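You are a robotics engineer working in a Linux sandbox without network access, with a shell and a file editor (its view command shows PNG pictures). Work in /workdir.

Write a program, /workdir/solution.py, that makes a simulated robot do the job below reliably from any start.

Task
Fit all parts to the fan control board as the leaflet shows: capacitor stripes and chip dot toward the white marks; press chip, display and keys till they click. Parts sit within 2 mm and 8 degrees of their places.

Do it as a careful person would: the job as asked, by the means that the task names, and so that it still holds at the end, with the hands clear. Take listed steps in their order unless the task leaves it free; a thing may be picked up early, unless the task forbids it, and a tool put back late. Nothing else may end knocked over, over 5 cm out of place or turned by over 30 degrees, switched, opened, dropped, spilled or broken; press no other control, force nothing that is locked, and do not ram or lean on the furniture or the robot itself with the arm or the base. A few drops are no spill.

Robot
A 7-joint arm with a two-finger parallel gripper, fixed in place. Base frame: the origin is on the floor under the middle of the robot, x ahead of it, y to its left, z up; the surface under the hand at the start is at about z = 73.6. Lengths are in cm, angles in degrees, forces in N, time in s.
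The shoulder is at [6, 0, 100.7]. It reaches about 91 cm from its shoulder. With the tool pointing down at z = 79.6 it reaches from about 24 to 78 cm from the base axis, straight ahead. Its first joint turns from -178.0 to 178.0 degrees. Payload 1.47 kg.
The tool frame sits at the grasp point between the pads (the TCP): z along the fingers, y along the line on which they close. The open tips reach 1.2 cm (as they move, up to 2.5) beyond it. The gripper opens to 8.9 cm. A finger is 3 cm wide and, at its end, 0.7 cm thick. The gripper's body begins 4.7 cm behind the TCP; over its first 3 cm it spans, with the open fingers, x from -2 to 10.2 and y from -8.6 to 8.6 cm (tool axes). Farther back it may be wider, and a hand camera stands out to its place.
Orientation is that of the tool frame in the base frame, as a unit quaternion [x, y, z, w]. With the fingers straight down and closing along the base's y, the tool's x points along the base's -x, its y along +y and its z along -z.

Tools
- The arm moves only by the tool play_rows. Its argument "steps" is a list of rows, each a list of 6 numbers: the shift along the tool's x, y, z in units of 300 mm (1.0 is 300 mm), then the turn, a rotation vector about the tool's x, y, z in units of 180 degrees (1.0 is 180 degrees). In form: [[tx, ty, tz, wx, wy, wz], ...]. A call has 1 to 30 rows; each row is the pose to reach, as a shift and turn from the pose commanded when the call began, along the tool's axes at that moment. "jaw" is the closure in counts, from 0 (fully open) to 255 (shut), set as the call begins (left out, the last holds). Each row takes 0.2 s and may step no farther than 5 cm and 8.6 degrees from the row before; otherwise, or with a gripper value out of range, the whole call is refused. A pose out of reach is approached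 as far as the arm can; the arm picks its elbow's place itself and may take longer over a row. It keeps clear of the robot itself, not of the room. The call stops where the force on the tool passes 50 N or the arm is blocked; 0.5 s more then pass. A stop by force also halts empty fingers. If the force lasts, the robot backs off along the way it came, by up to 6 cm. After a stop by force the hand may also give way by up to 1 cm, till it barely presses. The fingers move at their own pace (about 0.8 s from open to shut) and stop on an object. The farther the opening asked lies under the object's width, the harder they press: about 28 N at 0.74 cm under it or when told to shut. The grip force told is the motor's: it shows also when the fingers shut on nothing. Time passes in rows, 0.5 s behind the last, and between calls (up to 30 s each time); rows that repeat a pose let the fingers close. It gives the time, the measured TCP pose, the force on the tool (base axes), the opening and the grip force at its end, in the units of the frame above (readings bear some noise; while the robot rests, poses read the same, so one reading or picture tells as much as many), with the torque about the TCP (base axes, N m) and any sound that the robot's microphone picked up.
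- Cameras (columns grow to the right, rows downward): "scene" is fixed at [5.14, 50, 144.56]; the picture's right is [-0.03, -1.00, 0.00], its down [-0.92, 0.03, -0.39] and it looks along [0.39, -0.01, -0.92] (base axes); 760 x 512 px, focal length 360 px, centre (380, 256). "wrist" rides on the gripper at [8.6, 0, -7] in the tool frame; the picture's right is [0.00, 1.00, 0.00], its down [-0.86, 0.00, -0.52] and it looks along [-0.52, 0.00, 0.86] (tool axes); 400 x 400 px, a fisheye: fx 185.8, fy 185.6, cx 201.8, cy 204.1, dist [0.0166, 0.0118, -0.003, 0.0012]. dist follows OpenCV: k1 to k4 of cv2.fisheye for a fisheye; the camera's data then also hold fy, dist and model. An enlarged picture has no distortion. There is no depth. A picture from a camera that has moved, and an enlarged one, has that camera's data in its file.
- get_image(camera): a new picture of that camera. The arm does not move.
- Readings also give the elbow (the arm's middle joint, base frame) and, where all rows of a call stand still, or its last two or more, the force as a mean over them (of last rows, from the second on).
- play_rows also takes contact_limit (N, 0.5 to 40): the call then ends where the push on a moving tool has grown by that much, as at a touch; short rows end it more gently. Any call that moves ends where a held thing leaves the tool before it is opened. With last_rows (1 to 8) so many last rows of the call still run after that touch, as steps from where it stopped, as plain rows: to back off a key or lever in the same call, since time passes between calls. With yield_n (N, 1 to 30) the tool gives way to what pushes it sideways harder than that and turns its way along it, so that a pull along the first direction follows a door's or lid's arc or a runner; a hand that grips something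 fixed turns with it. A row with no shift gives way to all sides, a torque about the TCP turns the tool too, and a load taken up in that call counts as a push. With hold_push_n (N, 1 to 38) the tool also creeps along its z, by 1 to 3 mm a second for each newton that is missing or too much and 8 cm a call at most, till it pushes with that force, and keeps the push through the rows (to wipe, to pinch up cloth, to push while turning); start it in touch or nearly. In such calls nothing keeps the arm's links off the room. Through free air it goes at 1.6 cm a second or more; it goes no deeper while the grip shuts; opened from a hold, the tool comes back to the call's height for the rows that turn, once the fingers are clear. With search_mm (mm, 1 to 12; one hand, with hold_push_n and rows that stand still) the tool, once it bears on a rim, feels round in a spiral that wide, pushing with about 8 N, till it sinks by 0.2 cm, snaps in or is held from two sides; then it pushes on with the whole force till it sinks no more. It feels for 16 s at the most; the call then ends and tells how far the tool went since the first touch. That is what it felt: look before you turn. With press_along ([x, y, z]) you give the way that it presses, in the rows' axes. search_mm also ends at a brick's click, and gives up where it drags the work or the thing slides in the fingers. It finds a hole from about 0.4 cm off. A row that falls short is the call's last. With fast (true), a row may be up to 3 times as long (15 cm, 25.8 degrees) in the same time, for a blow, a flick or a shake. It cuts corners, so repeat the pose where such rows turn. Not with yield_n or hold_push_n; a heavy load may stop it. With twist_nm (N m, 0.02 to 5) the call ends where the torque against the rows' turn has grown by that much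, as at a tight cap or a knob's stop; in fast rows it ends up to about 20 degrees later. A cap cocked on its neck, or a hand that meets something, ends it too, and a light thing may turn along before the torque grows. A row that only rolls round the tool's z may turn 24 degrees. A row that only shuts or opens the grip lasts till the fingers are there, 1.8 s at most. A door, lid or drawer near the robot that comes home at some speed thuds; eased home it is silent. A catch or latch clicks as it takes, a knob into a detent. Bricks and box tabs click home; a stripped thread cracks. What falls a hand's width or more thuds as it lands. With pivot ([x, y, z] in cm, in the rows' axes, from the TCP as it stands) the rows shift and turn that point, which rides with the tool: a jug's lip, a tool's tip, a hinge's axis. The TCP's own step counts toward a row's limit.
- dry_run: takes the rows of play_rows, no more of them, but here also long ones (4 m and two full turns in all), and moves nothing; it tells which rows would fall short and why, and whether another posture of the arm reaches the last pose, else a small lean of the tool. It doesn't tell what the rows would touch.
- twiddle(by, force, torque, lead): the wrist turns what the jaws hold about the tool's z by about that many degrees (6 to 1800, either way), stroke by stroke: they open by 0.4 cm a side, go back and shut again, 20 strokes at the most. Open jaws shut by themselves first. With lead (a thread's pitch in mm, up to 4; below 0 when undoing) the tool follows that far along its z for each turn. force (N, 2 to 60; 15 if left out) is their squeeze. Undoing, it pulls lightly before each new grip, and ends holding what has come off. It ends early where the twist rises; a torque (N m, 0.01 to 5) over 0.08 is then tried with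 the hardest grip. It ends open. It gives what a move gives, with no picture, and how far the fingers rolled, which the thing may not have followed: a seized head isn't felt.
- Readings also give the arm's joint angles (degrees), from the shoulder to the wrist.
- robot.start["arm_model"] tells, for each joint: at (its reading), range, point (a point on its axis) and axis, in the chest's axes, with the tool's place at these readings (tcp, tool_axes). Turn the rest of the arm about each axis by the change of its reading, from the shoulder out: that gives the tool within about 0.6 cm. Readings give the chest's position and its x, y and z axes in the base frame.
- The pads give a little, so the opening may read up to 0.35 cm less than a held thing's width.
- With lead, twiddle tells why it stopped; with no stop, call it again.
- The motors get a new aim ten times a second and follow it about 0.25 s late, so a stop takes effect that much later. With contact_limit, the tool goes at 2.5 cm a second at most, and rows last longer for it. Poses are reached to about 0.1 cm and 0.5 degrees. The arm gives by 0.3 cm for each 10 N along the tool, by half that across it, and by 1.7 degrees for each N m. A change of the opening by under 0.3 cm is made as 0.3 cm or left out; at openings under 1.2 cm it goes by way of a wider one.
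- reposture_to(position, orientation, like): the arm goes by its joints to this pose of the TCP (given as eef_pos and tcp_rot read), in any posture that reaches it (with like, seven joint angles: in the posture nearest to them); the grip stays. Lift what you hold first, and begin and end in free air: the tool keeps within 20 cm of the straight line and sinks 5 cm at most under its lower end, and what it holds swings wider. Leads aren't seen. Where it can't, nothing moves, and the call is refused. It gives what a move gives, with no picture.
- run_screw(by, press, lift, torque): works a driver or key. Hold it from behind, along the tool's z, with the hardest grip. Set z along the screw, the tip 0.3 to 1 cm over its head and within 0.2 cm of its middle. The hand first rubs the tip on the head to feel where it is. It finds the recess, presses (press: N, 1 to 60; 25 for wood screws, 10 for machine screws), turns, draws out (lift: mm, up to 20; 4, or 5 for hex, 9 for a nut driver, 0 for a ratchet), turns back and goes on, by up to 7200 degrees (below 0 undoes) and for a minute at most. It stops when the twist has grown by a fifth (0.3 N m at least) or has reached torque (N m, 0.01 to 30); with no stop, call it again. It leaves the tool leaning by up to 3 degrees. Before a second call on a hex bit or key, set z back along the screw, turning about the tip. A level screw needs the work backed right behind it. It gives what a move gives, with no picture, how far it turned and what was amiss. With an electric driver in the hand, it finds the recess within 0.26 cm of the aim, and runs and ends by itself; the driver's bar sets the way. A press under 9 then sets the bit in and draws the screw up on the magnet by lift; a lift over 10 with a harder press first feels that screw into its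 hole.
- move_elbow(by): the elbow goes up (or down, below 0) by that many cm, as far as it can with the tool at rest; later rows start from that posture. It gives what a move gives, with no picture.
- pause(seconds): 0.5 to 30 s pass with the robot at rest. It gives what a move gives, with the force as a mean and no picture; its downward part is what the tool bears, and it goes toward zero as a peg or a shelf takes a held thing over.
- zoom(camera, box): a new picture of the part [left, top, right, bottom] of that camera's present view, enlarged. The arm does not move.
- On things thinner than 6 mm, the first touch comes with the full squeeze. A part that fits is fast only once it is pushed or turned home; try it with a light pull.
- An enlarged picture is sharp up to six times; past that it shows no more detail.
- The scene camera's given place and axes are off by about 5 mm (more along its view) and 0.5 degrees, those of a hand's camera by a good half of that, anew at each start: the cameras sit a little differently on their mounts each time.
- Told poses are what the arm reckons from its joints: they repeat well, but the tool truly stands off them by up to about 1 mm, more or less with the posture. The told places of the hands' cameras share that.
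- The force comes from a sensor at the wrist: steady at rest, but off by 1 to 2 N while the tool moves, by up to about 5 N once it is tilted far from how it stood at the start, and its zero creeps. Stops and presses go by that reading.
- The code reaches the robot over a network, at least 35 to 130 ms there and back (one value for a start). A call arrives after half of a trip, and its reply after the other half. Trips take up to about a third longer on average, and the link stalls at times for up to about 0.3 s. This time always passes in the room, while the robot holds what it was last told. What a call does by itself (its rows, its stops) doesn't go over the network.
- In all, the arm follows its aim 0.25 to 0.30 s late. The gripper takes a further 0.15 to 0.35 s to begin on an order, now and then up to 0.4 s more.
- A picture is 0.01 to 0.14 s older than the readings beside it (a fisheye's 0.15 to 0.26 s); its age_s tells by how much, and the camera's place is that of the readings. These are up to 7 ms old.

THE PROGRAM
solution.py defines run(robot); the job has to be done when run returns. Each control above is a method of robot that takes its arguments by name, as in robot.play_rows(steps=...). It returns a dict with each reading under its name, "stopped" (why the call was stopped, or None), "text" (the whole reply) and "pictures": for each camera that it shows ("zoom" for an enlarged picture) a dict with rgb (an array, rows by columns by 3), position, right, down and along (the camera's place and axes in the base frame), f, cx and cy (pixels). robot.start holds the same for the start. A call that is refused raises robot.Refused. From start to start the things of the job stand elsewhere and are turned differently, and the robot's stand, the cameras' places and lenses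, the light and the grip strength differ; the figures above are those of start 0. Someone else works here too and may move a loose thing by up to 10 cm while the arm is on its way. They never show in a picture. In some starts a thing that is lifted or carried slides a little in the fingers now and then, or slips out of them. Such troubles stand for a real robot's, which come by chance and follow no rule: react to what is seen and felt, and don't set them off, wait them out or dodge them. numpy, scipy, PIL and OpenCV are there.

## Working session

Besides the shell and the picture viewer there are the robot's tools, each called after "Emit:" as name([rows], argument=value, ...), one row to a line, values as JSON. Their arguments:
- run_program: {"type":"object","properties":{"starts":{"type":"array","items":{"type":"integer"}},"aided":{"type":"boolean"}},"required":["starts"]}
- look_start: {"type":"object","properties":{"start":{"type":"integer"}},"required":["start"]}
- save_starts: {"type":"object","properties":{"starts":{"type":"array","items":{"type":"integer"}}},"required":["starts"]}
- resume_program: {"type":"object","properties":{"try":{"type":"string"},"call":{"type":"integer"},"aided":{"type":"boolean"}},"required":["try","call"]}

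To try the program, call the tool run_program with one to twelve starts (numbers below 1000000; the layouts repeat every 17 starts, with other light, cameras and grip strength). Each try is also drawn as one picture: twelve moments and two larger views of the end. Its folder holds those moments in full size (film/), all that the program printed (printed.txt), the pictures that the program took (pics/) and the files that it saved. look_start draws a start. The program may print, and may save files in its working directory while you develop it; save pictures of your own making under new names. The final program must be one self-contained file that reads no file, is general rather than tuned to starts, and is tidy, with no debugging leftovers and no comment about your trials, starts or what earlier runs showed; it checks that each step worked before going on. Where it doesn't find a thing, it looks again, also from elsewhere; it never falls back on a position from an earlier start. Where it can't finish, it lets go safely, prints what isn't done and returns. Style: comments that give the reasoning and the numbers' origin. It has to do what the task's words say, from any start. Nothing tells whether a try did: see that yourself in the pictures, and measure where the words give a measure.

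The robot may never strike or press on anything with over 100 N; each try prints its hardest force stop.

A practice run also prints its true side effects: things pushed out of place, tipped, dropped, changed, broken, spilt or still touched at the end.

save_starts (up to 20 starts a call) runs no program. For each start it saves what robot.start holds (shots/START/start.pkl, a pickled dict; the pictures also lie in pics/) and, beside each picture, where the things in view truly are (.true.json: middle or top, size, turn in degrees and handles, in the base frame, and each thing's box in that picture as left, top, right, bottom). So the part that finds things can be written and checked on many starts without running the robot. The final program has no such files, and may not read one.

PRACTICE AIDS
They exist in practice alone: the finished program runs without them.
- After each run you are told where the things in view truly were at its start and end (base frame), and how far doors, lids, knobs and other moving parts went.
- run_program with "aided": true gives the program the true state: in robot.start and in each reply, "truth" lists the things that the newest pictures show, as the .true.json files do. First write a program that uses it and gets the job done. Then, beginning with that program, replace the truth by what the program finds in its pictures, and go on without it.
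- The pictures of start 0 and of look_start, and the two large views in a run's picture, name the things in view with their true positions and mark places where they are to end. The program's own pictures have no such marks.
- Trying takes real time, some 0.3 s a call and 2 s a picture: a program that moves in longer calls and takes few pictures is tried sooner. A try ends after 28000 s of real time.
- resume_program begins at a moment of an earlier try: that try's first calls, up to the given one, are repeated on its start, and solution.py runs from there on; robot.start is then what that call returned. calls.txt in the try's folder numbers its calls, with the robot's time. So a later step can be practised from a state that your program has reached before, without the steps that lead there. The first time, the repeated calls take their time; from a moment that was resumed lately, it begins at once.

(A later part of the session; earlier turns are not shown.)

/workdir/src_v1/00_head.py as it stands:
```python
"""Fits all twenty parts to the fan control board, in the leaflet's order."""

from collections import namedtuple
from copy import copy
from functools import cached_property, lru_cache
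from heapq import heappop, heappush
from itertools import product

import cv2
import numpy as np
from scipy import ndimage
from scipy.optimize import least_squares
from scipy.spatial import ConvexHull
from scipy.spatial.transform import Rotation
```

```bash
cd /workdir && cat src/00_head.py src/50_arm.py src/85_handler.py
```

```text
"""Fits all twenty parts to the fan control board, in the leaflet's order."""

from collections import Counter, namedtuple
from copy import copy
from functools import cached_property, lru_cache
from heapq import heappop, heappush
from itertools import product

import cv2
import numpy as np
from scipy import ndimage
from scipy.optimize import least_squares
from scipy.spatial import ConvexHull
from scipy.spatial.transform import Rotation


# ---------------------------------------------------------------------------
# Moving
# ---------------------------------------------------------------------------

GIVE = np.array([0.015, 0.015, 0.04])  # cm for each newton: the arm's, and downward the pads' too


class Trouble(Exception):
    """A step did not work; whoever catches this looks again and tries anew."""


def leaning(azimuth, lean=0.0, twist=0.0):
    """Tool axes that point down and outward by the lean; untwisted, the camera is outermost."""
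    return turns(2, azimuth) @ turns(1, -lean) @ turns(2, twist) @ turns(0, 180)


def azimuth_of(point):
    return heading(point - SHOULDER)


class Arm:
    """The robot's controls and its newest readings."""

    def __init__(self, robot):
        self.robot = robot
        self.load = np.zeros((0, 3))  # points over the held part, in the tool frame
        self.clicked = False
        self.note(robot.start)
        self.zero = self.force  # the force read while nothing was touched

    def note(self, reply):
        """Keep a reply's readings; tells whether its call ran to the end."""
        self.tool = pose(reply["eef_pos"], Rotation.from_quat(reply["tcp_rot"]).as_matrix())
        self.joints, self.width = np.array(reply["joint angles"]), reply["width"]
        self.grip_force = reply["grip_force"]
        self.force = np.array(reply.get("mean force", reply["wrist_force"]))
        self.stopped = reply.get("stopped")
        self.clicked |= "snap" in str(reply.get("heard"))
        self.settled = False
        return not self.stopped

    def settle(self):
        """A picture lags the readings by 0.2 s, and the arm still creeps 0.1 cm after a move."""
        if not self.settled:
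            self.note(self.robot.pause(seconds=0.7))
            self.settled = True

    @property
    def tip(self):
        return apply(self.tool, UP * tip_reach(self.width))

    def shift(self, way=0 * UP, turn=0 * UP, pace=2.5, rest=2, width=None, **options):
        """A straight move in base axes, at pace cm a row; rest rows let the arm settle."""
        count = min(int(max(norm(way) / pace, norm(turn) / 5)) + 1, 30 - rest)
        shares = np.arange(1, count + 1) / count
        if "contact_limit" not in options:
            shares = np.sin(shares * np.pi / 2)
        if width is not None:
            options["jaw"] = int(np.clip(round(255 * (1 - width / FULL_WIDTH)), 0, 255))
        row = np.r_[way @ self.tool[:3, :3] / 30, turn @ self.tool[:3, :3] / 180]
        steps = np.outer(np.r_[shares, np.ones(rest)], row).tolist()
        return self.note(self.robot.play_rows(steps=steps, **options))

    def move(self, goal, **options):
        return self.shift(goal[:3, 3] - self.tool[:3, 3], rotvec(goal @ inv(self.tool)), **options)

    def set_width(self, width):
        self.shift(width=width, rest=1)

    def touch(self, way, force=3.0):
        """Creep along the way; tells whether something was met. A stop acts 0.25 s late, which
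        at 0.5 cm/s adds 4 N."""
        return not self.shift(way, pace=0.1, contact_limit=force)

    def push(self, force, done):
        """Bears down in steps, up to a force. Left alone the arm would also push sideways, with
        some 40 % of that, which shifts the board; so it gives way to the side."""
        for _ in range(14):
            push = self.force - self.zero
            if push[2] > force or done():
                break
            self.shift(GIVE * [*push[:2], -min(7, force + 3 - push[2])], pace=0.15)

    def ease(self, lift=0.0):
        """Takes the push off, and rises."""
        self.shift(GIVE * (self.force - self.zero) + lift * UP)

    def gap(self, bodies, joints):
        tool = forward(joints)[0]
        load = bodies.distance(apply(tool, self.load)).min() if len(self.load) else np.inf
        return min(body_gap(bodies, tool, self.width, joints),
                   finger_gap(bodies, tool, self.width), load)

    def route(self, goal, bodies, refused):
        """Postures to pass through so that turning the joints evenly keeps clear of the bodies.

        refused: pairs of postures between which the robot found no way.
        """
        first, (last, strain) = self.joints, best_posture(goal, fine=True)
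        if np.isinf(strain):
            raise Trouble("the arm does not reach there")
        needed = min(2.0, 0.7 * self.gap(bodies, first) - 0.1, 0.7 * self.gap(bodies, last) - 0.1)
        stops = [first, last]
        for tool, joints in ((self.tool, first), (goal, last)):
            inward = -ring(azimuth_of(tool[:3, 3]))
            for way in (6 * UP, 12 * UP + 6 * inward):
                posture, strain = best_posture(pose(way) @ tool)
                stops += [posture] * bool(np.isfinite(strain))
            # Drawn in, 30 cm over the table, the hand is free to turn any way.
            stops += [np.array([joints[0], -20, 0, 120, 0, 80, q[6]]) for q in (first, last)]
        queue, reached = [(0.0, [0])], set()
        while queue:
            cost, path = heappop(queue)
            if path[-1] in reached:
                continue
            if len(path) > 1:
                a, b = stops[path[-2]], stops[path[-1]]
                between = np.linspace(a, b, int(np.abs(b - a).max() / 2.5) + 3)[1:]
                if (any(np.abs(leg - [a, b]).max() < 3 for leg in refused)
                        or any(self.gap(bodies, q) < needed for q in between)):
                    continue
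            if path[-1] == 1:
                return [stops[k] for k in path[1:]]
            reached.add(path[-1])
            for k, stop in enumerate(stops):
                heappush(queue, (cost + 100 + norm(stop - stops[path[-1]]), path + [k]))
        raise Trouble("no free way leads there")

    def turn_joints(self, joints):
        """Wide swings are halved. The robot goes straight by its joints only if the tool keeps
        near the straight line (20 cm, and 5 cm under it), and refuses to swing a load far."""
        goal = forward(joints)[0]
        ends = np.array([self.tool[:3, 3], goal[:3, 3]])
        way = np.array([forward(q)[0][:3, 3] for q in np.linspace(self.joints, joints, 9)])
        if (norm(way - np.linspace(*ends, 9), axis=1).max() < 17
                and way[:, 2].min() > ends[:, 2].min() - 4):
            try:
                if self.note(self.robot.reposture_to(
                        position=goal[:3, 3].tolist(), like=joints.tolist(),
                        orientation=Rotation.from_matrix(goal[:3, :3]).as_quat().tolist())):
                    return
                raise Trouble(f"stopped on the way ({self.stopped})")
            except self.robot.Refused:
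                if np.abs(joints - self.joints).max() < 20:
                    raise
        self.turn_joints((self.joints + joints) / 2)
        self.turn_joints(joints)

    def travel(self, goal, bodies):
        refused = []
        while len(refused) < 8:
            try:
                for joints in self.route(goal, bodies, refused):
                    self.turn_joints(joints)
                return
            except self.robot.Refused:
                refused.append(np.array([self.joints, joints]))
        raise Trouble("the robot finds no way there")


# ---------------------------------------------------------------------------
# Picking up and setting down
# ---------------------------------------------------------------------------

SQUEEZE = 0.75  # the opening is asked this far under the part's width, for the full grip


def sliding_axes(tool):
    """Level along the pads, across them, and upward along them."""
    y = tool[:3, 1]
    z = unit(UP - y * y[2])
    return np.c_[np.cross(y, z), y, z]


def above(tool, height):
    """The tool drawn up along its pads, so that the fingers keep clear of the part between them."""
    return pose(sliding_axes(tool)[:, 2] * height) @ tool


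def fit_held(shape, X, views, axes):
    """The pose of a part between the pads, from a picture and the pose that it had before.

    One picture tells little of distance and tilt, so these change only if that fits clearly better.
    """
    middle = apply(X, shape.middle)
    sight = rot(swing(UP, middle - views[0].eye))
    same = refine(shape, X, views, [0.1, 0.1, 0.003, 0.1, 0.1, 0.5], sight)
    slid = [refine(shape, pose(middle + axes @ [x, 0, z], rot(axes[:, 1] * turn)) @ pose(-middle) @ X,
                   views, [0.15, 0.03, 0.15, 0.5, 8, 0.5], axes, reach=0.15)
            for x, z, turn in product((-0.3, 0, 0.3), (-0.3, 0, 0.3), (-15, 0, 15))]
    supports = [mean_support(shape, Y, views, None) for Y in slid]
    if max(supports) > 1.15 * mean_support(shape, same, views, None):
        return slid[np.argmax(supports)]
    return same


class Handler:
    """Takes a part, keeps track of how it sits in the fingers, and lets it go."""

    def __init__(self, lookout):
        self.lookout, self.arm, self.eyes = lookout, lookout.arm, lookout.eyes
        self.thing = None  # the held part; its pose is where it was taken from
        self.grip = None

    @property
    def world(self):
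        return self.lookout.world

    @property
    def load_pose(self):
        return self.arm.tool @ inv(self.grip.tool)

    def opening(self, tool, width, bodies):
        """The widest of a few openings for which the fingers have room to spare."""
        needed = min(CLEARANCE, finger_gap(bodies, tool, width + 2 * PLAY)) - 0.05
        plays = [p for p in (0.8, 0.55) if all(finger_gap(bodies, tool, width + 2 * q) > needed
                                               for q in (0.6, p + 0.2))]
        return width + 2 * max(plays, default=PLAY)

    def lower(self, tool, pace=2.5):
        if not self.arm.move(tool, pace=pace, contact_limit=6):
            raise Trouble(f"stopped on the way down ({self.arm.stopped})")

    def forget(self, thing):
        self.world.things.remove(thing)
        self.lookout.lost_at = thing.centre

    def confirm(self, thing):
        """Checks that a part still lies in front of the fingers, and corrects its place."""
        shape, others = thing.shape, self.world.bodies(but=thing)
        views = [self.eyes.look(thing.centre, shape.radius + 1)]
        X = refine(shape, thing.pose, views, [0.15, 0.15, 0.01, 0.01, 0.01, 3], others=others)
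        if rate(shape, X, views, others) < 0.8 * LIKELY:
            self.forget(thing)
            self.world.patches = [self.world.patch_around(thing.centre, 3)]
            raise Trouble(f"the {shape.name} is not where it was seen")
        thing.pose = X

    def pick(self, thing, grip):
        arm, bodies = self.arm, self.world.bodies(but=thing)
        opening = self.opening(thing.pose @ grip.tool, grip.width, bodies)
        arm.set_width(grip.width + 2)
        self.lookout.go(above(thing.pose @ grip.tool, HOVER))
        self.confirm(thing)
        tool = thing.pose @ grip.tool
        self.forget(thing)
        self.world.patches = [self.world.patch_around(thing.centre, 3)]
        arm.set_width(opening)
        self.lower(above(tool, 2.5))
        self.lower(above(tool, 0.4))
        arm.move(tool, pace=0.15, contact_limit=3)
        arm.set_width(grip.width - SQUEEZE)
        if not -0.4 < arm.width - grip.width < 0.4:
            arm.set_width(opening)
            raise Trouble(f"the fingers shut to {arm.width} cm on the {thing.shape.name}")
        self.thing, self.grip = thing, grip._replace(width=arm.width)
        # The fingers centre the part; along the pads it stays where it lay.
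        offset = apply(inv(tool), arm.tool[:3, 3]) * [1, 0, 1]
        self.note_load(arm.tool @ pose(-offset) @ inv(grip.tool))
        arm.shift(UP, pace=0.3, rest=0)
        arm.shift((HOVER - 1) * UP)
        self.look_at_load()

    def note_load(self, X):
        self.grip = self.grip._replace(tool=inv(X) @ self.arm.tool)
        points = np.vstack([surface(solid, 0.6) for solid in self.thing.shape.hull])
        self.arm.load = apply(inv(self.grip.tool), points)

    def holding(self):
        """Empty fingers go on shutting."""
        self.arm.settle()
        if self.thing and self.arm.grip_force < 3:
            self.thing, self.arm.load = None, np.zeros((0, 3))
            self.lookout.lost_at = self.arm.tip
            self.world.patches = []
        return self.thing is not None

    def look_at_load(self):
        """Measures how the held part sits; it may have slid or turned between the pads."""
        shape = self.thing.shape
        if not self.holding():
            raise Trouble(f"the {shape.name} left the fingers")
        X, axes = self.load_pose, sliding_axes(self.arm.tool)
        views = [self.eyes.look(apply(X, shape.middle), shape.radius + 1)]
        self.note_load(fit_held(shape, X, views, axes))

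    def let_go(self):
        """Opens as far as there is room and draws the fingers out."""
        arm = self.arm
        opening = self.opening(arm.tool, arm.width, self.world.bodies())
        self.thing, arm.load = None, np.zeros((0, 3))
        arm.set_width(opening)
        arm.shift(sliding_axes(arm.tool)[:, 2] * HOVER, pace=1.5)

    def set_down(self, X):
        """Lowers the held part till it touches, at a pose or as near to that as the grip allows."""
        arm, shape = self.arm, self.thing.shape
        self.lookout.go(raised(X @ self.grip.tool, HOVER))
        self.look_at_load()
        self.lower(raised(X @ self.grip.tool, 0.7))
        arm.touch(-1.0 * UP, 2.5)
        self.let_go()
        self.lookout.lost_at = apply(X, shape.middle)
        self.world.patches = [self.world.patch_around(self.lookout.lost_at, 2.5)]
```

```bash
cd /workdir && cat src/10_geometry.py src/20_models.py src/22_parts.py src/25_hand.py
```

```text
# ---------------------------------------------------------------------------
# Geometry. Lengths are cm, angles degrees, poses 4 x 4 matrices.
# ---------------------------------------------------------------------------

inv, norm = np.linalg.inv, np.linalg.norm
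UP = np.array([0.0, 0.0, 1.0])


def rot(vector):
    return cv2.Rodrigues(np.radians(np.array(vector, float)))[0]


def turns(axis, angles):
    """Rotation matrices about the x, y or z axis (0, 1, 2), one for each angle."""
    a = np.radians(angles)
    i, j = (axis + 1) % 3, (axis + 2) % 3
    R = np.zeros(np.shape(a) + (3, 3))
    R[..., axis, axis] = 1
    R[..., i, i] = R[..., j, j] = np.cos(a)
    R[..., j, i], R[..., i, j] = np.sin(a), -np.sin(a)
    return R


def wrap(angle):
    return (angle + 180) % 360 - 180


def rotvec(matrix):
    return Rotation.from_matrix(matrix[:3, :3]).as_rotvec(degrees=True)


def pose(place=(0, 0, 0), axes=np.eye(3)):
    T = np.eye(4)
    T[:3, :3], T[:3, 3] = axes[:3, :3], place
    return T


def spin(angle):
    return pose(axes=rot(UP * angle))


def raised(T, height):
    return pose(UP * height) @ T


def apply(T, points):
    return np.asarray(points, float) @ T[:3, :3].T + T[:3, 3]


def unit(v):
    return v / np.maximum(norm(v, axis=-1, keepdims=True), 1e-9)


def heading(v):
    return np.degrees(np.arctan2(v[1], v[0]))


def angle_between(a, b):
    return np.degrees(np.arccos(np.clip(unit(a) @ unit(b), -1, 1)))


def swing(a, b):
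    """The shortest turn, as a rotation vector, that takes direction a to b."""
    return unit(np.cross(a, b)) * angle_between(a, b)


def ring(angles):
    a = np.radians(angles)
    return np.stack([np.cos(a), np.sin(a), np.zeros_like(a)], -1)


def grid(*axes):
    return np.stack(np.meshgrid(*axes, indexing="ij"), -1).reshape(-1, len(axes))


def spaced(half, pitch):
    """Middles of equal cells, about one pitch long, that fill -half..half."""
    n = max(1, round(2 * half / pitch))
    return ((np.arange(n) + 0.5) / n * 2 - 1) * half


Solid = namedtuple("Solid", "centre half round colour")


def box(length, width, low, high, colour=None, x=0.0, y=0.0):
    return Solid(np.array([x, y, (low + high) / 2]),
                 np.array([length, width, high - low]) / 2, False, colour)


def drum(diameter, low, high, colour=None, x=0.0, y=0.0):
    return box(diameter, diameter, low, high, colour, x, y)._replace(round=True)


class Bodies:
    """Placed boxes and drums, for clearances and for lines of sight."""

    def __init__(self, placed):
        """placed: pairs of a pose and the solids that ride on it."""
        rows = [(inv(T @ pose(s.centre)), s) for T, solids in placed for s in solids]
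        self.count = len(rows)
        self.frames = np.array([T[:3] for T, _ in rows], np.float32).reshape(-1, 3, 4)
        self.half = np.array([s.half for _, s in rows], np.float32).reshape(-1, 3, 1)
        self.round = np.array([s.round for _, s in rows], bool)

    def local(self, points, some=slice(None)):
        """The points in each solid's frame: solids x 3 x points."""
        frames = self.frames[some]
        return frames[:, :, :3] @ np.asarray(points, np.float32).T + frames[:, :, 3:]

    def distances(self, points, some=slice(None)):
        """Signed distances: solids x points."""
        p, r = self.local(points, some), self.round[some]
        p[r, 0], p[r, 1] = np.hypot(p[r, 0], p[r, 1]), 0
        out = np.abs(p) - self.half[some]
        return np.sqrt((np.maximum(out, 0) ** 2).sum(1)) + np.minimum(out.max(1), 0)

    def distance(self, points, most=3.0):
        """Each point's distance from the nearest solid, as far as it matters."""
        flat = np.reshape(points, (-1, 3))
        middle = flat.mean(0)
        near = self.distances([middle])[:, 0] < norm(flat - middle, axis=1).max() + most
        return self.distances(flat, near).min(0, initial=most).reshape(np.shape(points)[:-1])

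    def entries(self, eye, points, grow=0.0):
        """Where the lines from the eye (0) to the points (1) enter each solid."""
        start = self.local([eye])
        way = self.local(points) - start + 1e-7
        half = self.half + grow
        a, b = (-half - start) / way, (half - start) / way
        enter, leave = np.minimum(a, b), np.maximum(a, b)
        r = self.round
        if r.any():
            s, w = start[r, :2], way[r, :2]
            speed = (w * w).sum(1, keepdims=True)
            nearest = -(s * w).sum(1, keepdims=True) / speed
            room = half[r, :1] ** 2 - ((s + nearest * w) ** 2).sum(1, keepdims=True)
            span = np.sign(room) * np.sqrt(np.abs(room) / speed)
            enter[r, :2], leave[r, :2] = nearest - span, nearest + span
        enter, leave = enter.max(1), leave.min(1)
        return np.where((enter < leave) & (enter > 0), enter, np.inf)

    def hide(self, eye, points, grow=0.0):
        return (self.entries(eye, points, grow) < 1).any(0)


# ---------------------------------------------------------------------------
# Shapes. A part's frame lies in the middle of the face that it sits on, z up, pins
# below; x runs along the board, toward the white marks, once the part is fitted.
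# ---------------------------------------------------------------------------

PIN_LENGTH, PIN_RADIUS = 0.5, 0.045
BEVEL = 0.015  # edges are rounded, so they show this far inside


def surface(solid, pitch, rim=True):
    """Points over a solid's faces; with rim, its edges and corners are among them."""
    def steps(half):
        if rim:
            return np.linspace(-half, half, int(np.ceil(2 * half / pitch)) + 1)
        return spaced(half, pitch)

    x, y, z = solid.half
    ends = grid(steps(x), steps(y), (-z, z))
    if solid.round:
        around = ring(spaced(180, min(np.degrees(pitch / x), 90))) * x
        faces = [ends[norm(ends[:, :2], axis=1) < 0.85 * x]] + [around + UP * h for h in steps(z)]
    else:
        faces = [ends, grid((-x, x), steps(y), steps(z)), grid(steps(x), (-y, y), steps(z))]
    return np.unique(np.vstack(faces).round(4), axis=0) + solid.centre


class Shape:
    """Boxes and drums with marks on them, and the edges that these show a camera."""

    def __init__(self, name, solids, pins=(), discs=(), lines=(), prints=(), stripe=0,
                 period=180, hull=None, pitch=0.13):
        """pins: x, y. discs: x, radius (on the top). lines: pairs of points.
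        prints: points and their shades, for marks that tell which way round the part is.
        stripe: half angle of a stripe on the +x side.
        period: the turn about z after which the part fits again (0: any turn).
        hull: the solids that fingers meet, where these differ from those seen.
        pitch: the spacing of points along the edges.
        """
        self.name, self.solids, self.pitch = name, solids, pitch
        self.prints, self.stripe, self.period = prints, stripe, period
        self.pins = [drum(2 * PIN_RADIUS, -PIN_LENGTH, 0, None, x, y) for x, y in pins]
        self.hull = (hull or solids) + self.pins
        self.round = solids[0].round
        self.reversible = len(solids) == 1 or self.hull[0].round or len(solids) == 8
        self.half = np.max([np.abs(s.centre[:2]) + s.half[:2] for s in solids], 0)
        self.height = max(s.centre[2] + s.half[2] for s in solids)
        self.foot = min(s.centre[2] - s.half[2] for s in self.hull)
        self.middle = UP * self.height / 2
        self.radius = np.hypot(self.half[0] if self.round else norm(self.half),
                               self.height / 2 - self.foot)
        self.bodies = Bodies([(pose(), solids)])
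        edges = [self.real_edges(s) for s in solids] + [self.line(a, b) for a, b in lines]
        for x, radius in discs:
            out = ring(spaced(180, np.degrees(pitch / radius)))
            edges.append((out * radius + [x, 0, self.height], np.cross(UP, out)))
        self.points, self.tangents = (np.vstack(e) for e in zip(*edges))

    def misfit(self, A, B):
        """The angle between two poses, leaving out turns that don't matter for this part."""
        if not self.period:
            return angle_between(A[:3, 2], B[:3, 2])
        return min(norm(rotvec(inv(A) @ B @ spin(roll))) for roll in range(0, 360, self.period))

    def line(self, a, b, pitch=None):
        a, b = np.array(a, float), np.array(b, float)
        steps = spaced(norm(b - a) / 2, pitch or self.pitch)[:, None]
        return (a + b) / 2 + steps * unit(b - a), np.ones_like(steps) * unit(b - a)

    def real_edges(self, solid):
        """Points and tangents on a solid's edges, save those buried or flush in its like."""
        rows = []
        if solid.round:
            out = ring(spaced(180, np.degrees(self.pitch / solid.half[0])))
            rows = [((n + side * UP) * solid.half, n, side * UP) for n in out for side in (-1, 1)]
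        else:
            for k, s, t in product(range(3), (-1, 1), (-1, 1)):
                along, n, m = np.roll(np.eye(3), -k, 0) * [[1], [s], [t]]
                rows += [((n + m) * solid.half + along * d, n, m)
                         for d in spaced(solid.half[k], self.pitch)]
        points, n, m = (np.array(column) for column in zip(*rows))
        points = points + solid.centre
        colours = np.array([str(s.colour) for s in self.solids])
        around = []
        for s, t in ((1, 1), (1, -1), (-1, 1)):
            d = self.bodies.distances(points + 0.01 * (s * n + t * m))
            around.append(np.where(d.min(0) < 0, colours[d.argmin(0)], ""))
        filled = (np.array(around) != "").sum(0)
        flush = (filled == 1) & (np.array(around) == str(solid.colour)).any(0)
        keep = (filled < 3) & ~flush
        points -= BEVEL * (n + m) * (filled == 0)[:, None]
        return points[keep], np.cross(n, m)[keep]

    def limbs(self, solid, eye, pitch=None, short=0.0):
        """The two lines along which a drum's side turns away from the eye."""
        toward = (eye - solid.centre)[:2]
        off = np.degrees(np.arccos(min(1.0, solid.half[0] / (norm(toward) + 1e-9))))
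        sides = solid.centre + ring(heading(toward) + np.array([-off, off])) * solid.half[0]
        return [self.line(p - UP * (solid.half[2] - short), p + UP * solid.half[2], pitch)
                for p in sides]

    def edges(self, X, eye, pins_only=False):
        """Points and tangents (base frame) of the edges that the part shows at pose X."""
        eye = apply(inv(X), eye)
        edges = [e for pin in self.pins for e in self.limbs(pin, eye, 0.07, short=0.15)]
        if not pins_only:
            edges.append((self.points, self.tangents))
            edges += [e for s in self.solids if s.round for e in self.limbs(s, eye)]
            for p in ring(np.array([-1, 1]) * self.stripe) * self.half[0] if self.stripe else ():
                if angle_between(p, (eye - p) * [1, 1, 0]) < 70:
                    edges.append(self.line(p + 0.3 * UP, p + (self.height - 0.1) * UP))
        points, tangents = (np.vstack(e) for e in zip(*edges))
        seen = ~self.bodies.hide(eye, points, -BEVEL - 0.008)
        return apply(X, points[seen]), tangents[seen] @ X[:3, :3].T

    def skin(self, X, eye):
        """Points (base frame) that fill the part's outline evenly, and the colour at each."""
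        eye = apply(inv(X), eye)
        steps = spaced(self.radius, self.radius / 9)
        ends = self.middle + grid(steps, steps, [0]) @ rot(swing(UP, eye - self.middle)).T
        entries = self.bodies.entries(eye, ends, -0.04)
        hit = np.isfinite(entries.min(0))
        points = eye + (ends - eye)[hit] * entries.min(0)[hit, None]
        colours = np.array([s.colour for s in self.solids], object)[entries.argmin(0)[hit]]
        if self.stripe:
            lid = (norm(points[:, :2], axis=1) < 0.71 * self.half[0]) & (points[:, 2] > 1)
            colours[lid | (np.abs(heading(points.T)) < self.stripe) & (points[:, 2] > 0.1)] = "silver"
        return apply(X, points), colours

    @cached_property
    def rests(self):
        """Poses in which the part stays on a level floor, each with the tilt that upsets it."""
        corners = []
        for s in self.hull:
            flat = ring(spaced(180, 15)) if s.round else grid((-1, 1), (-1, 1), [0])
            corners += [s.centre + (flat * (s.half[0] > PIN_RADIUS) + side * UP) * s.half
                        for side in (-1, 1)]
        corners = np.vstack(corners) - self.middle
        found = []
        for face in np.unique(ConvexHull(corners).equations.round(4), axis=0):
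            R = rot(swing(face[:3] + [0, 1e-6, 0], -UP))
            foot = corners[np.abs(corners @ face[:3] + face[3]) < 0.002] @ R[:2].T
            upset = heading([-face[3], -ConvexHull(foot).equations[:, 2].max()])
            if upset > 6:
                found.append((pose(-UP * face[3] - R @ self.middle, R), upset))
        return found


# ---------------------------------------------------------------------------
# The kit. Sizes and places were measured in calibrated close-up pictures.
# ---------------------------------------------------------------------------

def pair(spacing):
    return [(-spacing / 2, 0), (spacing / 2, 0)]


def lettering(z, *rows):
    """Light print on a top, in cells of 0.04 x 0.084 cm."""
    xs, ys = spaced(0.02 * len(rows[0]), 0.04), 0.03 - spaced(0.042 * len(rows), 0.084)
    shades = np.array([[" .+#".index(cell) for cell in row] for row in rows])
    return grid(xs, ys, [z]), shades.T.ravel()


def capacitor(name, diameter, height, spacing, colour):
    """A can with a silver top, a dark cross on that, and a light stripe."""
    radius, stripe = diameter / 2, 35
    out = ring(spaced(180, 4))
    sleeve = np.vstack([out * radius * r + UP * height * h
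                        for r, h in ((1, 0.3), (1, 0.8), (0.8, 1), (0.9, 1))])
    top = np.vstack([out * radius * r + UP * height for r in (0.35, 0.5)])
    cross = -np.exp(-((np.abs(top[:, 0]) - np.abs(top[:, 1])) / 0.05) ** 2)
    return Shape(name, [drum(diameter - 0.02, 0, height, colour)], pair(spacing),
                 discs=[(0, 0.71 * radius)], stripe=stripe, period=360,
                 prints=[(sleeve, np.abs(heading(sleeve.T)) < stripe), (top, cross)])


def chip():
    ends = np.vstack([ring(spaced(180, 20)) * 0.15 + [x, 0, 0.5] for x in (-1.45, 1.45)])
    body = box(3.7, 1.42, 0, 0.5, "black")
    return Shape("chip", [body], discs=[(-1.45, 0.24)], prints=[(ends, ends[:, 0] < 0)],
                 period=360, hull=[body, box(3.4, 1.4, -0.4, 0)])


def display():
    frame = [[-1.2, -0.9, 0.8], [1.2, -0.9, 0.8], [1.2, 0.9, 0.8], [-1.2, 0.9, 0.8]]
    digits = [([s * x, -0.6, 0.8], [s * x, 0.6, 0.8]) for s in (-1, 1) for x in (0.8, 0.93)]
    body = box(2.5, 1.9, 0, 0.8, "white")
    return Shape("display", [body, box(2.4, 1.8, 0.76, 0.815, "glass")], period=360,
                 lines=[*zip(frame, np.roll(frame, 1, 0)), *digits],
                 hull=[body, box(2.2, 1.6, -0.4, 0)])


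CHIP, DISPLAY = chip(), display()
WHITE_KEY = Shape("white key", [drum(1.23, 0, 1.1, "white")], period=0)
RED_KEY = Shape("red key", [drum(1.5, 0, 1.1, "red")], period=0)
TERMINAL = Shape(
    "terminal strip",
    [box(2.4, 1.2, 0, 1.05, "green")]
    + [box(0.11, 1.2, 1.05, 1.5, "green", x=0.762 * k) for k in (-1.5, -0.5, 0.5, 1.5)]
    + [drum(0.55, 1.05, 1.32, "metal", x=0.762 * k) for k in (-1, 0, 1)],
    [(0.762 * k, 0) for k in (-1, 0, 1)], hull=[box(2.4, 1.2, 0, 1.5)])
BUZZER = Shape("buzzer", [drum(1.7, 0, 1.2, "black")], pair(0.76), discs=[(0, 0.15)])
RELAY = Shape(
    "relay", [box(1.9, 1.55, 0, 1.55, "blue")], [(-0.65, 0), (0.65, 0.5), (0.65, -0.5)],
    period=360, prints=[lettering(1.55, "   ... ....   .. ..    ..  ...     ..   ",
                                        "  .+#+.#++#. .#+.++  .+#+ +#.#+    ##.  ",
                                        "   .#+ ..#+   +#+#.    #+.#+ ++   +#++  ",
                                        "   .#+ +#+    .##+     #+.#+ #+   ##+#. ",
                                        "   .+.+##+.    +#.     ++ +#+#.  .+. +. ")])
PURPLE = capacitor("purple capacitor", 1.25, 2.0, 0.52, "purple")
BROWN = capacitor("brown capacitor", 1.6, 2.6, 0.75, "brown")
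CHOKE = Shape(
    "choke",
    [drum(1.5, 0, 0.3, "iron"), drum(1.44, 0.3, 1.6, "copper"), drum(1.5, 1.6, 1.9, "iron")],
    pair(0.75), hull=[drum(1.5, 0, 1.9)])
YELLOW = Shape("yellow capacitor", [box(2.6, 1.1, 0, 1.9, "yellow")], pair(2.25))
GREY = Shape("grey capacitor", [box(3.2, 1.4, 0, 2.4, "grey")], pair(2.75))
COOLER = Shape(
    "cooler",
    [box(2.3, 0.23, 0, 2.5, "metal")]
    + [box(0.11, 1.6, 0, 2.5, "metal", x=0.365 * k) for k in range(-3, 4)],
    pair(1.8), hull=[box(2.3, 1.6, 0, 2.5)])
TRANSFORMER = Shape(
    "transformer",
    [box(3.0, 2.6, 0, 0.45, "black"), box(3.2, 1.2, 0.45, 2.8, "iron"),
     box(2.0, 2.55, 0.45, 2.3, "yellow")],
    [(-1.0, -0.9), (1.0, -0.9), (-0.5, 0.9), (0.5, 0.9)], period=360,
    prints=[lettering(2.8, "    .++.  .++.  .++.   .+  +.        .+. .+++.   .+. .+.   ",
                           "   .+ .#..+ .#..#  #.  .#..#.   .   .+#+.+#.+#+  .#+ +#.   ",
                           "     .+.   .+. +#  #+   #++#    .     #+   .++    .#.++    ",
                           "    ++.   ++.  +#  #+   +##+          #+  .#+      ###.    ",
                           "   .##++ .##++  +##+    .##.   .+.    ++ .##++.    +#+     ")])
PARTS = [DISPLAY, CHIP, WHITE_KEY, RED_KEY, TERMINAL, BUZZER, RELAY, PURPLE, BROWN, CHOKE,
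         YELLOW, GREY, COOLER, TRANSFORMER]
CLICKING = (DISPLAY, CHIP, WHITE_KEY, RED_KEY)

# The leaflet's steps 2 to 10: each part with its seat in the board's frame. That frame lies
# in the middle of the board's top, x toward the keys, y toward the transformer's row.
STEPS = [
    [(DISPLAY, (-10.3, -3.6, 0.45)), (CHIP, (-5.4, -3.6, 0.45))],
    [(WHITE_KEY, (x, -3.6, 0.37)) for x in (5.1, 7.8, 10.5)] + [(RED_KEY, (2.2, -3.6, 0.37))],
    [(TERMINAL, (-10.3, 3.6, 0)), (BUZZER, (-1.2, -3.6, 0))],
    [(RELAY, (x, 0, 0)) for x in (-10.3, -6.8, -3.3)],
    [(PURPLE, (x, 0, 0)) for x in (7.1, 10.2)],
    [(BROWN, (x, -0.2, 0)) for x in (0.3, 3.8)],
    [(CHOKE, (-2.7, 3.6, 0)), (YELLOW, (-6.3, 3.6, 0))],
    [(GREY, (10.2, 3.6, 0)), (COOLER, (5.8, 3.6, 0))],
    [(TRANSFORMER, (1.3, 3.6, 0))],
]
SEATS = [entry for step in STEPS for entry in step]
HOLES = np.array([seat + pin.centre * [1, 1, 0] for shape, seat in SEATS for pin in shape.pins])
WHITE_MARKS = np.array([np.add(seat, [0.45, side * 0.5, 0]) for shape, seat in SEATS
                        if shape.stripe for side in (-1, 1)])

BOARD_HEIGHT = 3.2
BOARD = Shape(
    "board",
    [box(25, 11, -0.2, 0, "board"), box(28.4, 13.2, -BOARD_HEIGHT, -2.75, "metal")]
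    + [box(1.45, 11.9, -2.75, 0.14, "black", x=x) for x in (-13.22, 13.22)]
    + [drum(0.95, 0.14, 0.5, "metal", x, y) for x in (-13.27, 13.27) for y in (-4.5, 4.5)]
    + [box(2.6, 2, 0, 0.45, "black", -10.3, -3.6), box(3.9, 2, 0, 0.45, "black", -5.4, -3.6)]
    + [solid for x in (2.2, 5.1, 7.8, 10.5) for solid in
       (box(1.2, 1.2, 0, 0.37, "metal", x, -3.6), drum(0.45, 0.37, 0.75, "yellow", x, -3.6))],
    pitch=0.6)
BOARD.hull.append(box(23, 0.3, 0, 0.22, y=-1.9))  # the row of small resistors
PAD = Shape("pad", [box(16.45, 22, 0.4, 1.4, "foam"), box(17.2, 22.8, 0, 0.4, "black")], pitch=0.6)
# The leaflet's frame lies in its face, at the middle of its foot; it leans 30 degrees back.
LEAFLET = Shape("leaflet", [box(42.2, 30, -0.1, 0, "white", y=15)], pitch=0.9,
                lines=[([x, 0.8, 0], [x, 27.2, 0]) for x in (-10.1, 0, 10.1)]
                + [([-20, y, 0], [20, y, 0]) for y in (0.8, 9.6, 18.4, 27.2)],
                hull=[box(42.6, 30.6, -1.0, 0.1, y=15)])
LEAFLET_STAND = [box(43, 20.5, 0, 0.4, y=10), box(30, 10, 0, 14, y=14)]
LEAFLET_STANCE = pose(UP * 0.3, rot([60, 0, 0]))
TABLE = Shape("table", [box(144, 79, -3, 0, "wood")], pitch=1.5)
# The table stands in a corner of the room.
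WALLS = [box(10, 300, -50, 150, x=76), box(300, 10, -50, 150, y=43.5)]


# ---------------------------------------------------------------------------
# The robot's own body
# ---------------------------------------------------------------------------

# From the robot's arm model, with all joints at zero.
SHOULDER = np.array([6.0, 0.0, 100.7])
UPPER_ARM, FOREARM, WRIST = np.array([[5.25, 0, 29.3], [-7.75, 0, 34.25], [-7.6, 0, 24.65]])
LOWEST, HIGHEST = np.array([[-175, -116, -175, -3, -175, -95, -175],
                            [175, 118, 175, 181, 175, 178, 175]])
# The robot's column, and the scene camera's mast behind it, which the elbow cannot pass.
MAST = np.array([-9.0, 19.0])
STAND = pose(), [drum(14, 55, 109, None, *SHOULDER[:2]), drum(8, 55, 150, None, *MAST)]
# The wrist camera in the tool frame, as its pictures tell it.
MOUNT = pose([8.61, -0.02, -7.02], rot([0, -31.13, 0]) @ rot(UP * 90))
FULL_WIDTH = 8.87
FINGER_WIDTH, FINGER_END = 3.0, 0.7
PAD_SETBACK = 0.1  # the rubber ends this far short of the tip


def tip_reach(width):
    """How far the tips stand past the TCP; measured by touching the table."""
    return np.interp(width, [0, 1.2, 2.4, 3.4, 4.4, FULL_WIDTH], [2.44, 2.52, 2.54, 2.5, 2.41, 1.2])


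def hand_solids(width):
    """Finger ends, the rest of the gripper and the camera; measured in side views."""
    tip = tip_reach(width)
    knuckle = np.interp(width, [0, 3, FULL_WIDTH], [5.8, 6.4, 8.6]) - width / 2

    def both(thickness, low, high, length=FINGER_WIDTH):
        return [box(length, thickness, low, high, y=s * (width + thickness) / 2) for s in (-1, 1)]

    ends = both(FINGER_END, tip - 1.7, tip) + both(1.15, tip - 3.6, tip - 1.7)
    gripper = (both(2.4, tip - 5.2, tip - 3.6) + both(3.6, tip - 7, tip - 5.2)
               + both(knuckle, -9, tip - 7, 3.6)
               + [box(4, 9.6, -8, -4.7), box(7.4, 9.6, -15, -8), box(3, 3.3, -12.7, -8.7, x=-4)])
    camera = [box(2.6, 2.6, -9.4, -6.4, x=9.1), box(6, 1.6, -14, -8.6, x=6.5)]
    return ends, gripper, camera


@lru_cache(maxsize=None)
def hand_points(width):
    """Points over the finger ends and over all else, finely enough to catch a part's corner."""
    ends, gripper, camera = hand_solids(width)
    return (np.vstack([surface(s, p) for s, p in zip(ends, (0.35, 0.35, 0.6, 0.6))]),
            np.vstack([surface(s, 1.5) for s in gripper + camera]))


def forward(joints):
    """The tool's pose, and centres and radii of balls that enclose the arm's links."""
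    q = joints
    upper = turns(2, q[0]) @ turns(1, q[1]) @ turns(2, q[2])
    fore = upper @ turns(1, q[3])
    last = fore @ turns(2, q[4]) @ turns(1, q[5])
    elbow = SHOULDER + upper @ UPPER_ARM
    wrist = elbow + fore @ FOREARM
    tool = pose(wrist + last @ WRIST, last @ turns(2, q[6] + 180))
    balls = np.vstack([elbow, wrist - np.outer([0, 7, 14, 21, 28], fore[:, 2]),
                       apply(tool, np.outer([-17, -21, -25], UP))])
    return tool, balls, np.array([7, 6.5, 5.5, 5.5, 5.5, 5.5, 5.5, 4.8, 4.8])


def postures(tool, rolls):
    """The arm's postures for a tool pose, two for each angle of the last joint, and their strain.

    The last joint's angle places the wrist, its distance from the shoulder gives the
    elbow's angle, and the other joints follow in closed form.
    """
    def pitch(v):
        return np.degrees(np.arctan2(v[..., 0], v[..., 2]))

    q7 = np.repeat(rolls, 2)
    last = tool[:3, :3] @ turns(2, -q7 - 180)
    back = (SHOULDER - tool[:3, 3]) @ last + WRIST
    a, b = norm(UPPER_ARM), norm(FOREARM)
    bend = np.degrees(np.arccos(np.clip(((back ** 2).sum(1) - a * a - b * b) / (2 * a * b), -1, 1)))
    q4 = bend + pitch(UPPER_ARM) - pitch(FOREARM)
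    plain = -FOREARM - UPPER_ARM @ turns(1, q4)
    sine = -back[:, 1] / plain[:, 0]
    q5 = np.degrees(np.arcsin(np.clip(sine, -1, 1)))
    q5[1::2] = 180 - q5[1::2]
    plain[:, 0] *= np.cos(np.radians(q5))
    q6 = pitch(plain) - pitch(back)
    upper = last @ turns(1, -q6) @ turns(2, -q5) @ turns(1, -q4)
    sign = -np.sign(upper[:, 2, 0])
    q = wrap(np.c_[heading(upper[:, :, 2].T * sign), sign * angle_between(upper[:, :, 2], UP),
                   heading([-upper[:, 2, 0] * sign, upper[:, 2, 1] * sign]), q4, q5, q6, q7])
    room = np.minimum(q - LOWEST, HIGHEST - q).min(1)
    # Least strain: the elbow straight above, the wrist not flipped, no joint near its stop.
    strain = (2 * np.abs(upper[:, 2, 1]) + np.abs(q[:, 2]) / 200 + (q[:, 4] / 170) ** 4
              + np.exp(-room / 8) + np.exp(-bend / 12))
    able = (np.abs(sine) < 1) & (bend > 12) & (room > 3) & (upper[:, 2, 2] > -0.2)
    able &= norm((SHOULDER + upper @ UPPER_ARM)[:, :2] - MAST, axis=1) > 12.6
    return q, np.where(able & (np.abs(upper[:, 2, 1]) < 0.6), strain, np.inf)


def best_posture(tool, fine=False):
    q, strain = postures(tool, np.arange(-171.0, 172, 2))
    if fine:
        q, strain = postures(tool, q[strain.argmin(), 6] + np.linspace(-2, 2, 81))
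    return q[strain.argmin()], strain.min()


def body_gap(bodies, tool, width, joints):
    """The least distance of the gripper (less its finger ends), camera and arm from the bodies."""
    _, balls, radii = forward(joints)
    return min(bodies.distance(apply(tool, hand_points(round(width, 1))[1])).min(),
               (bodies.distance(balls, 10.0) - radii).min() + 0.5)


def finger_gap(bodies, tool, width):
    return bodies.distance(apply(tool, hand_points(round(width, 1))[0])).min()
```

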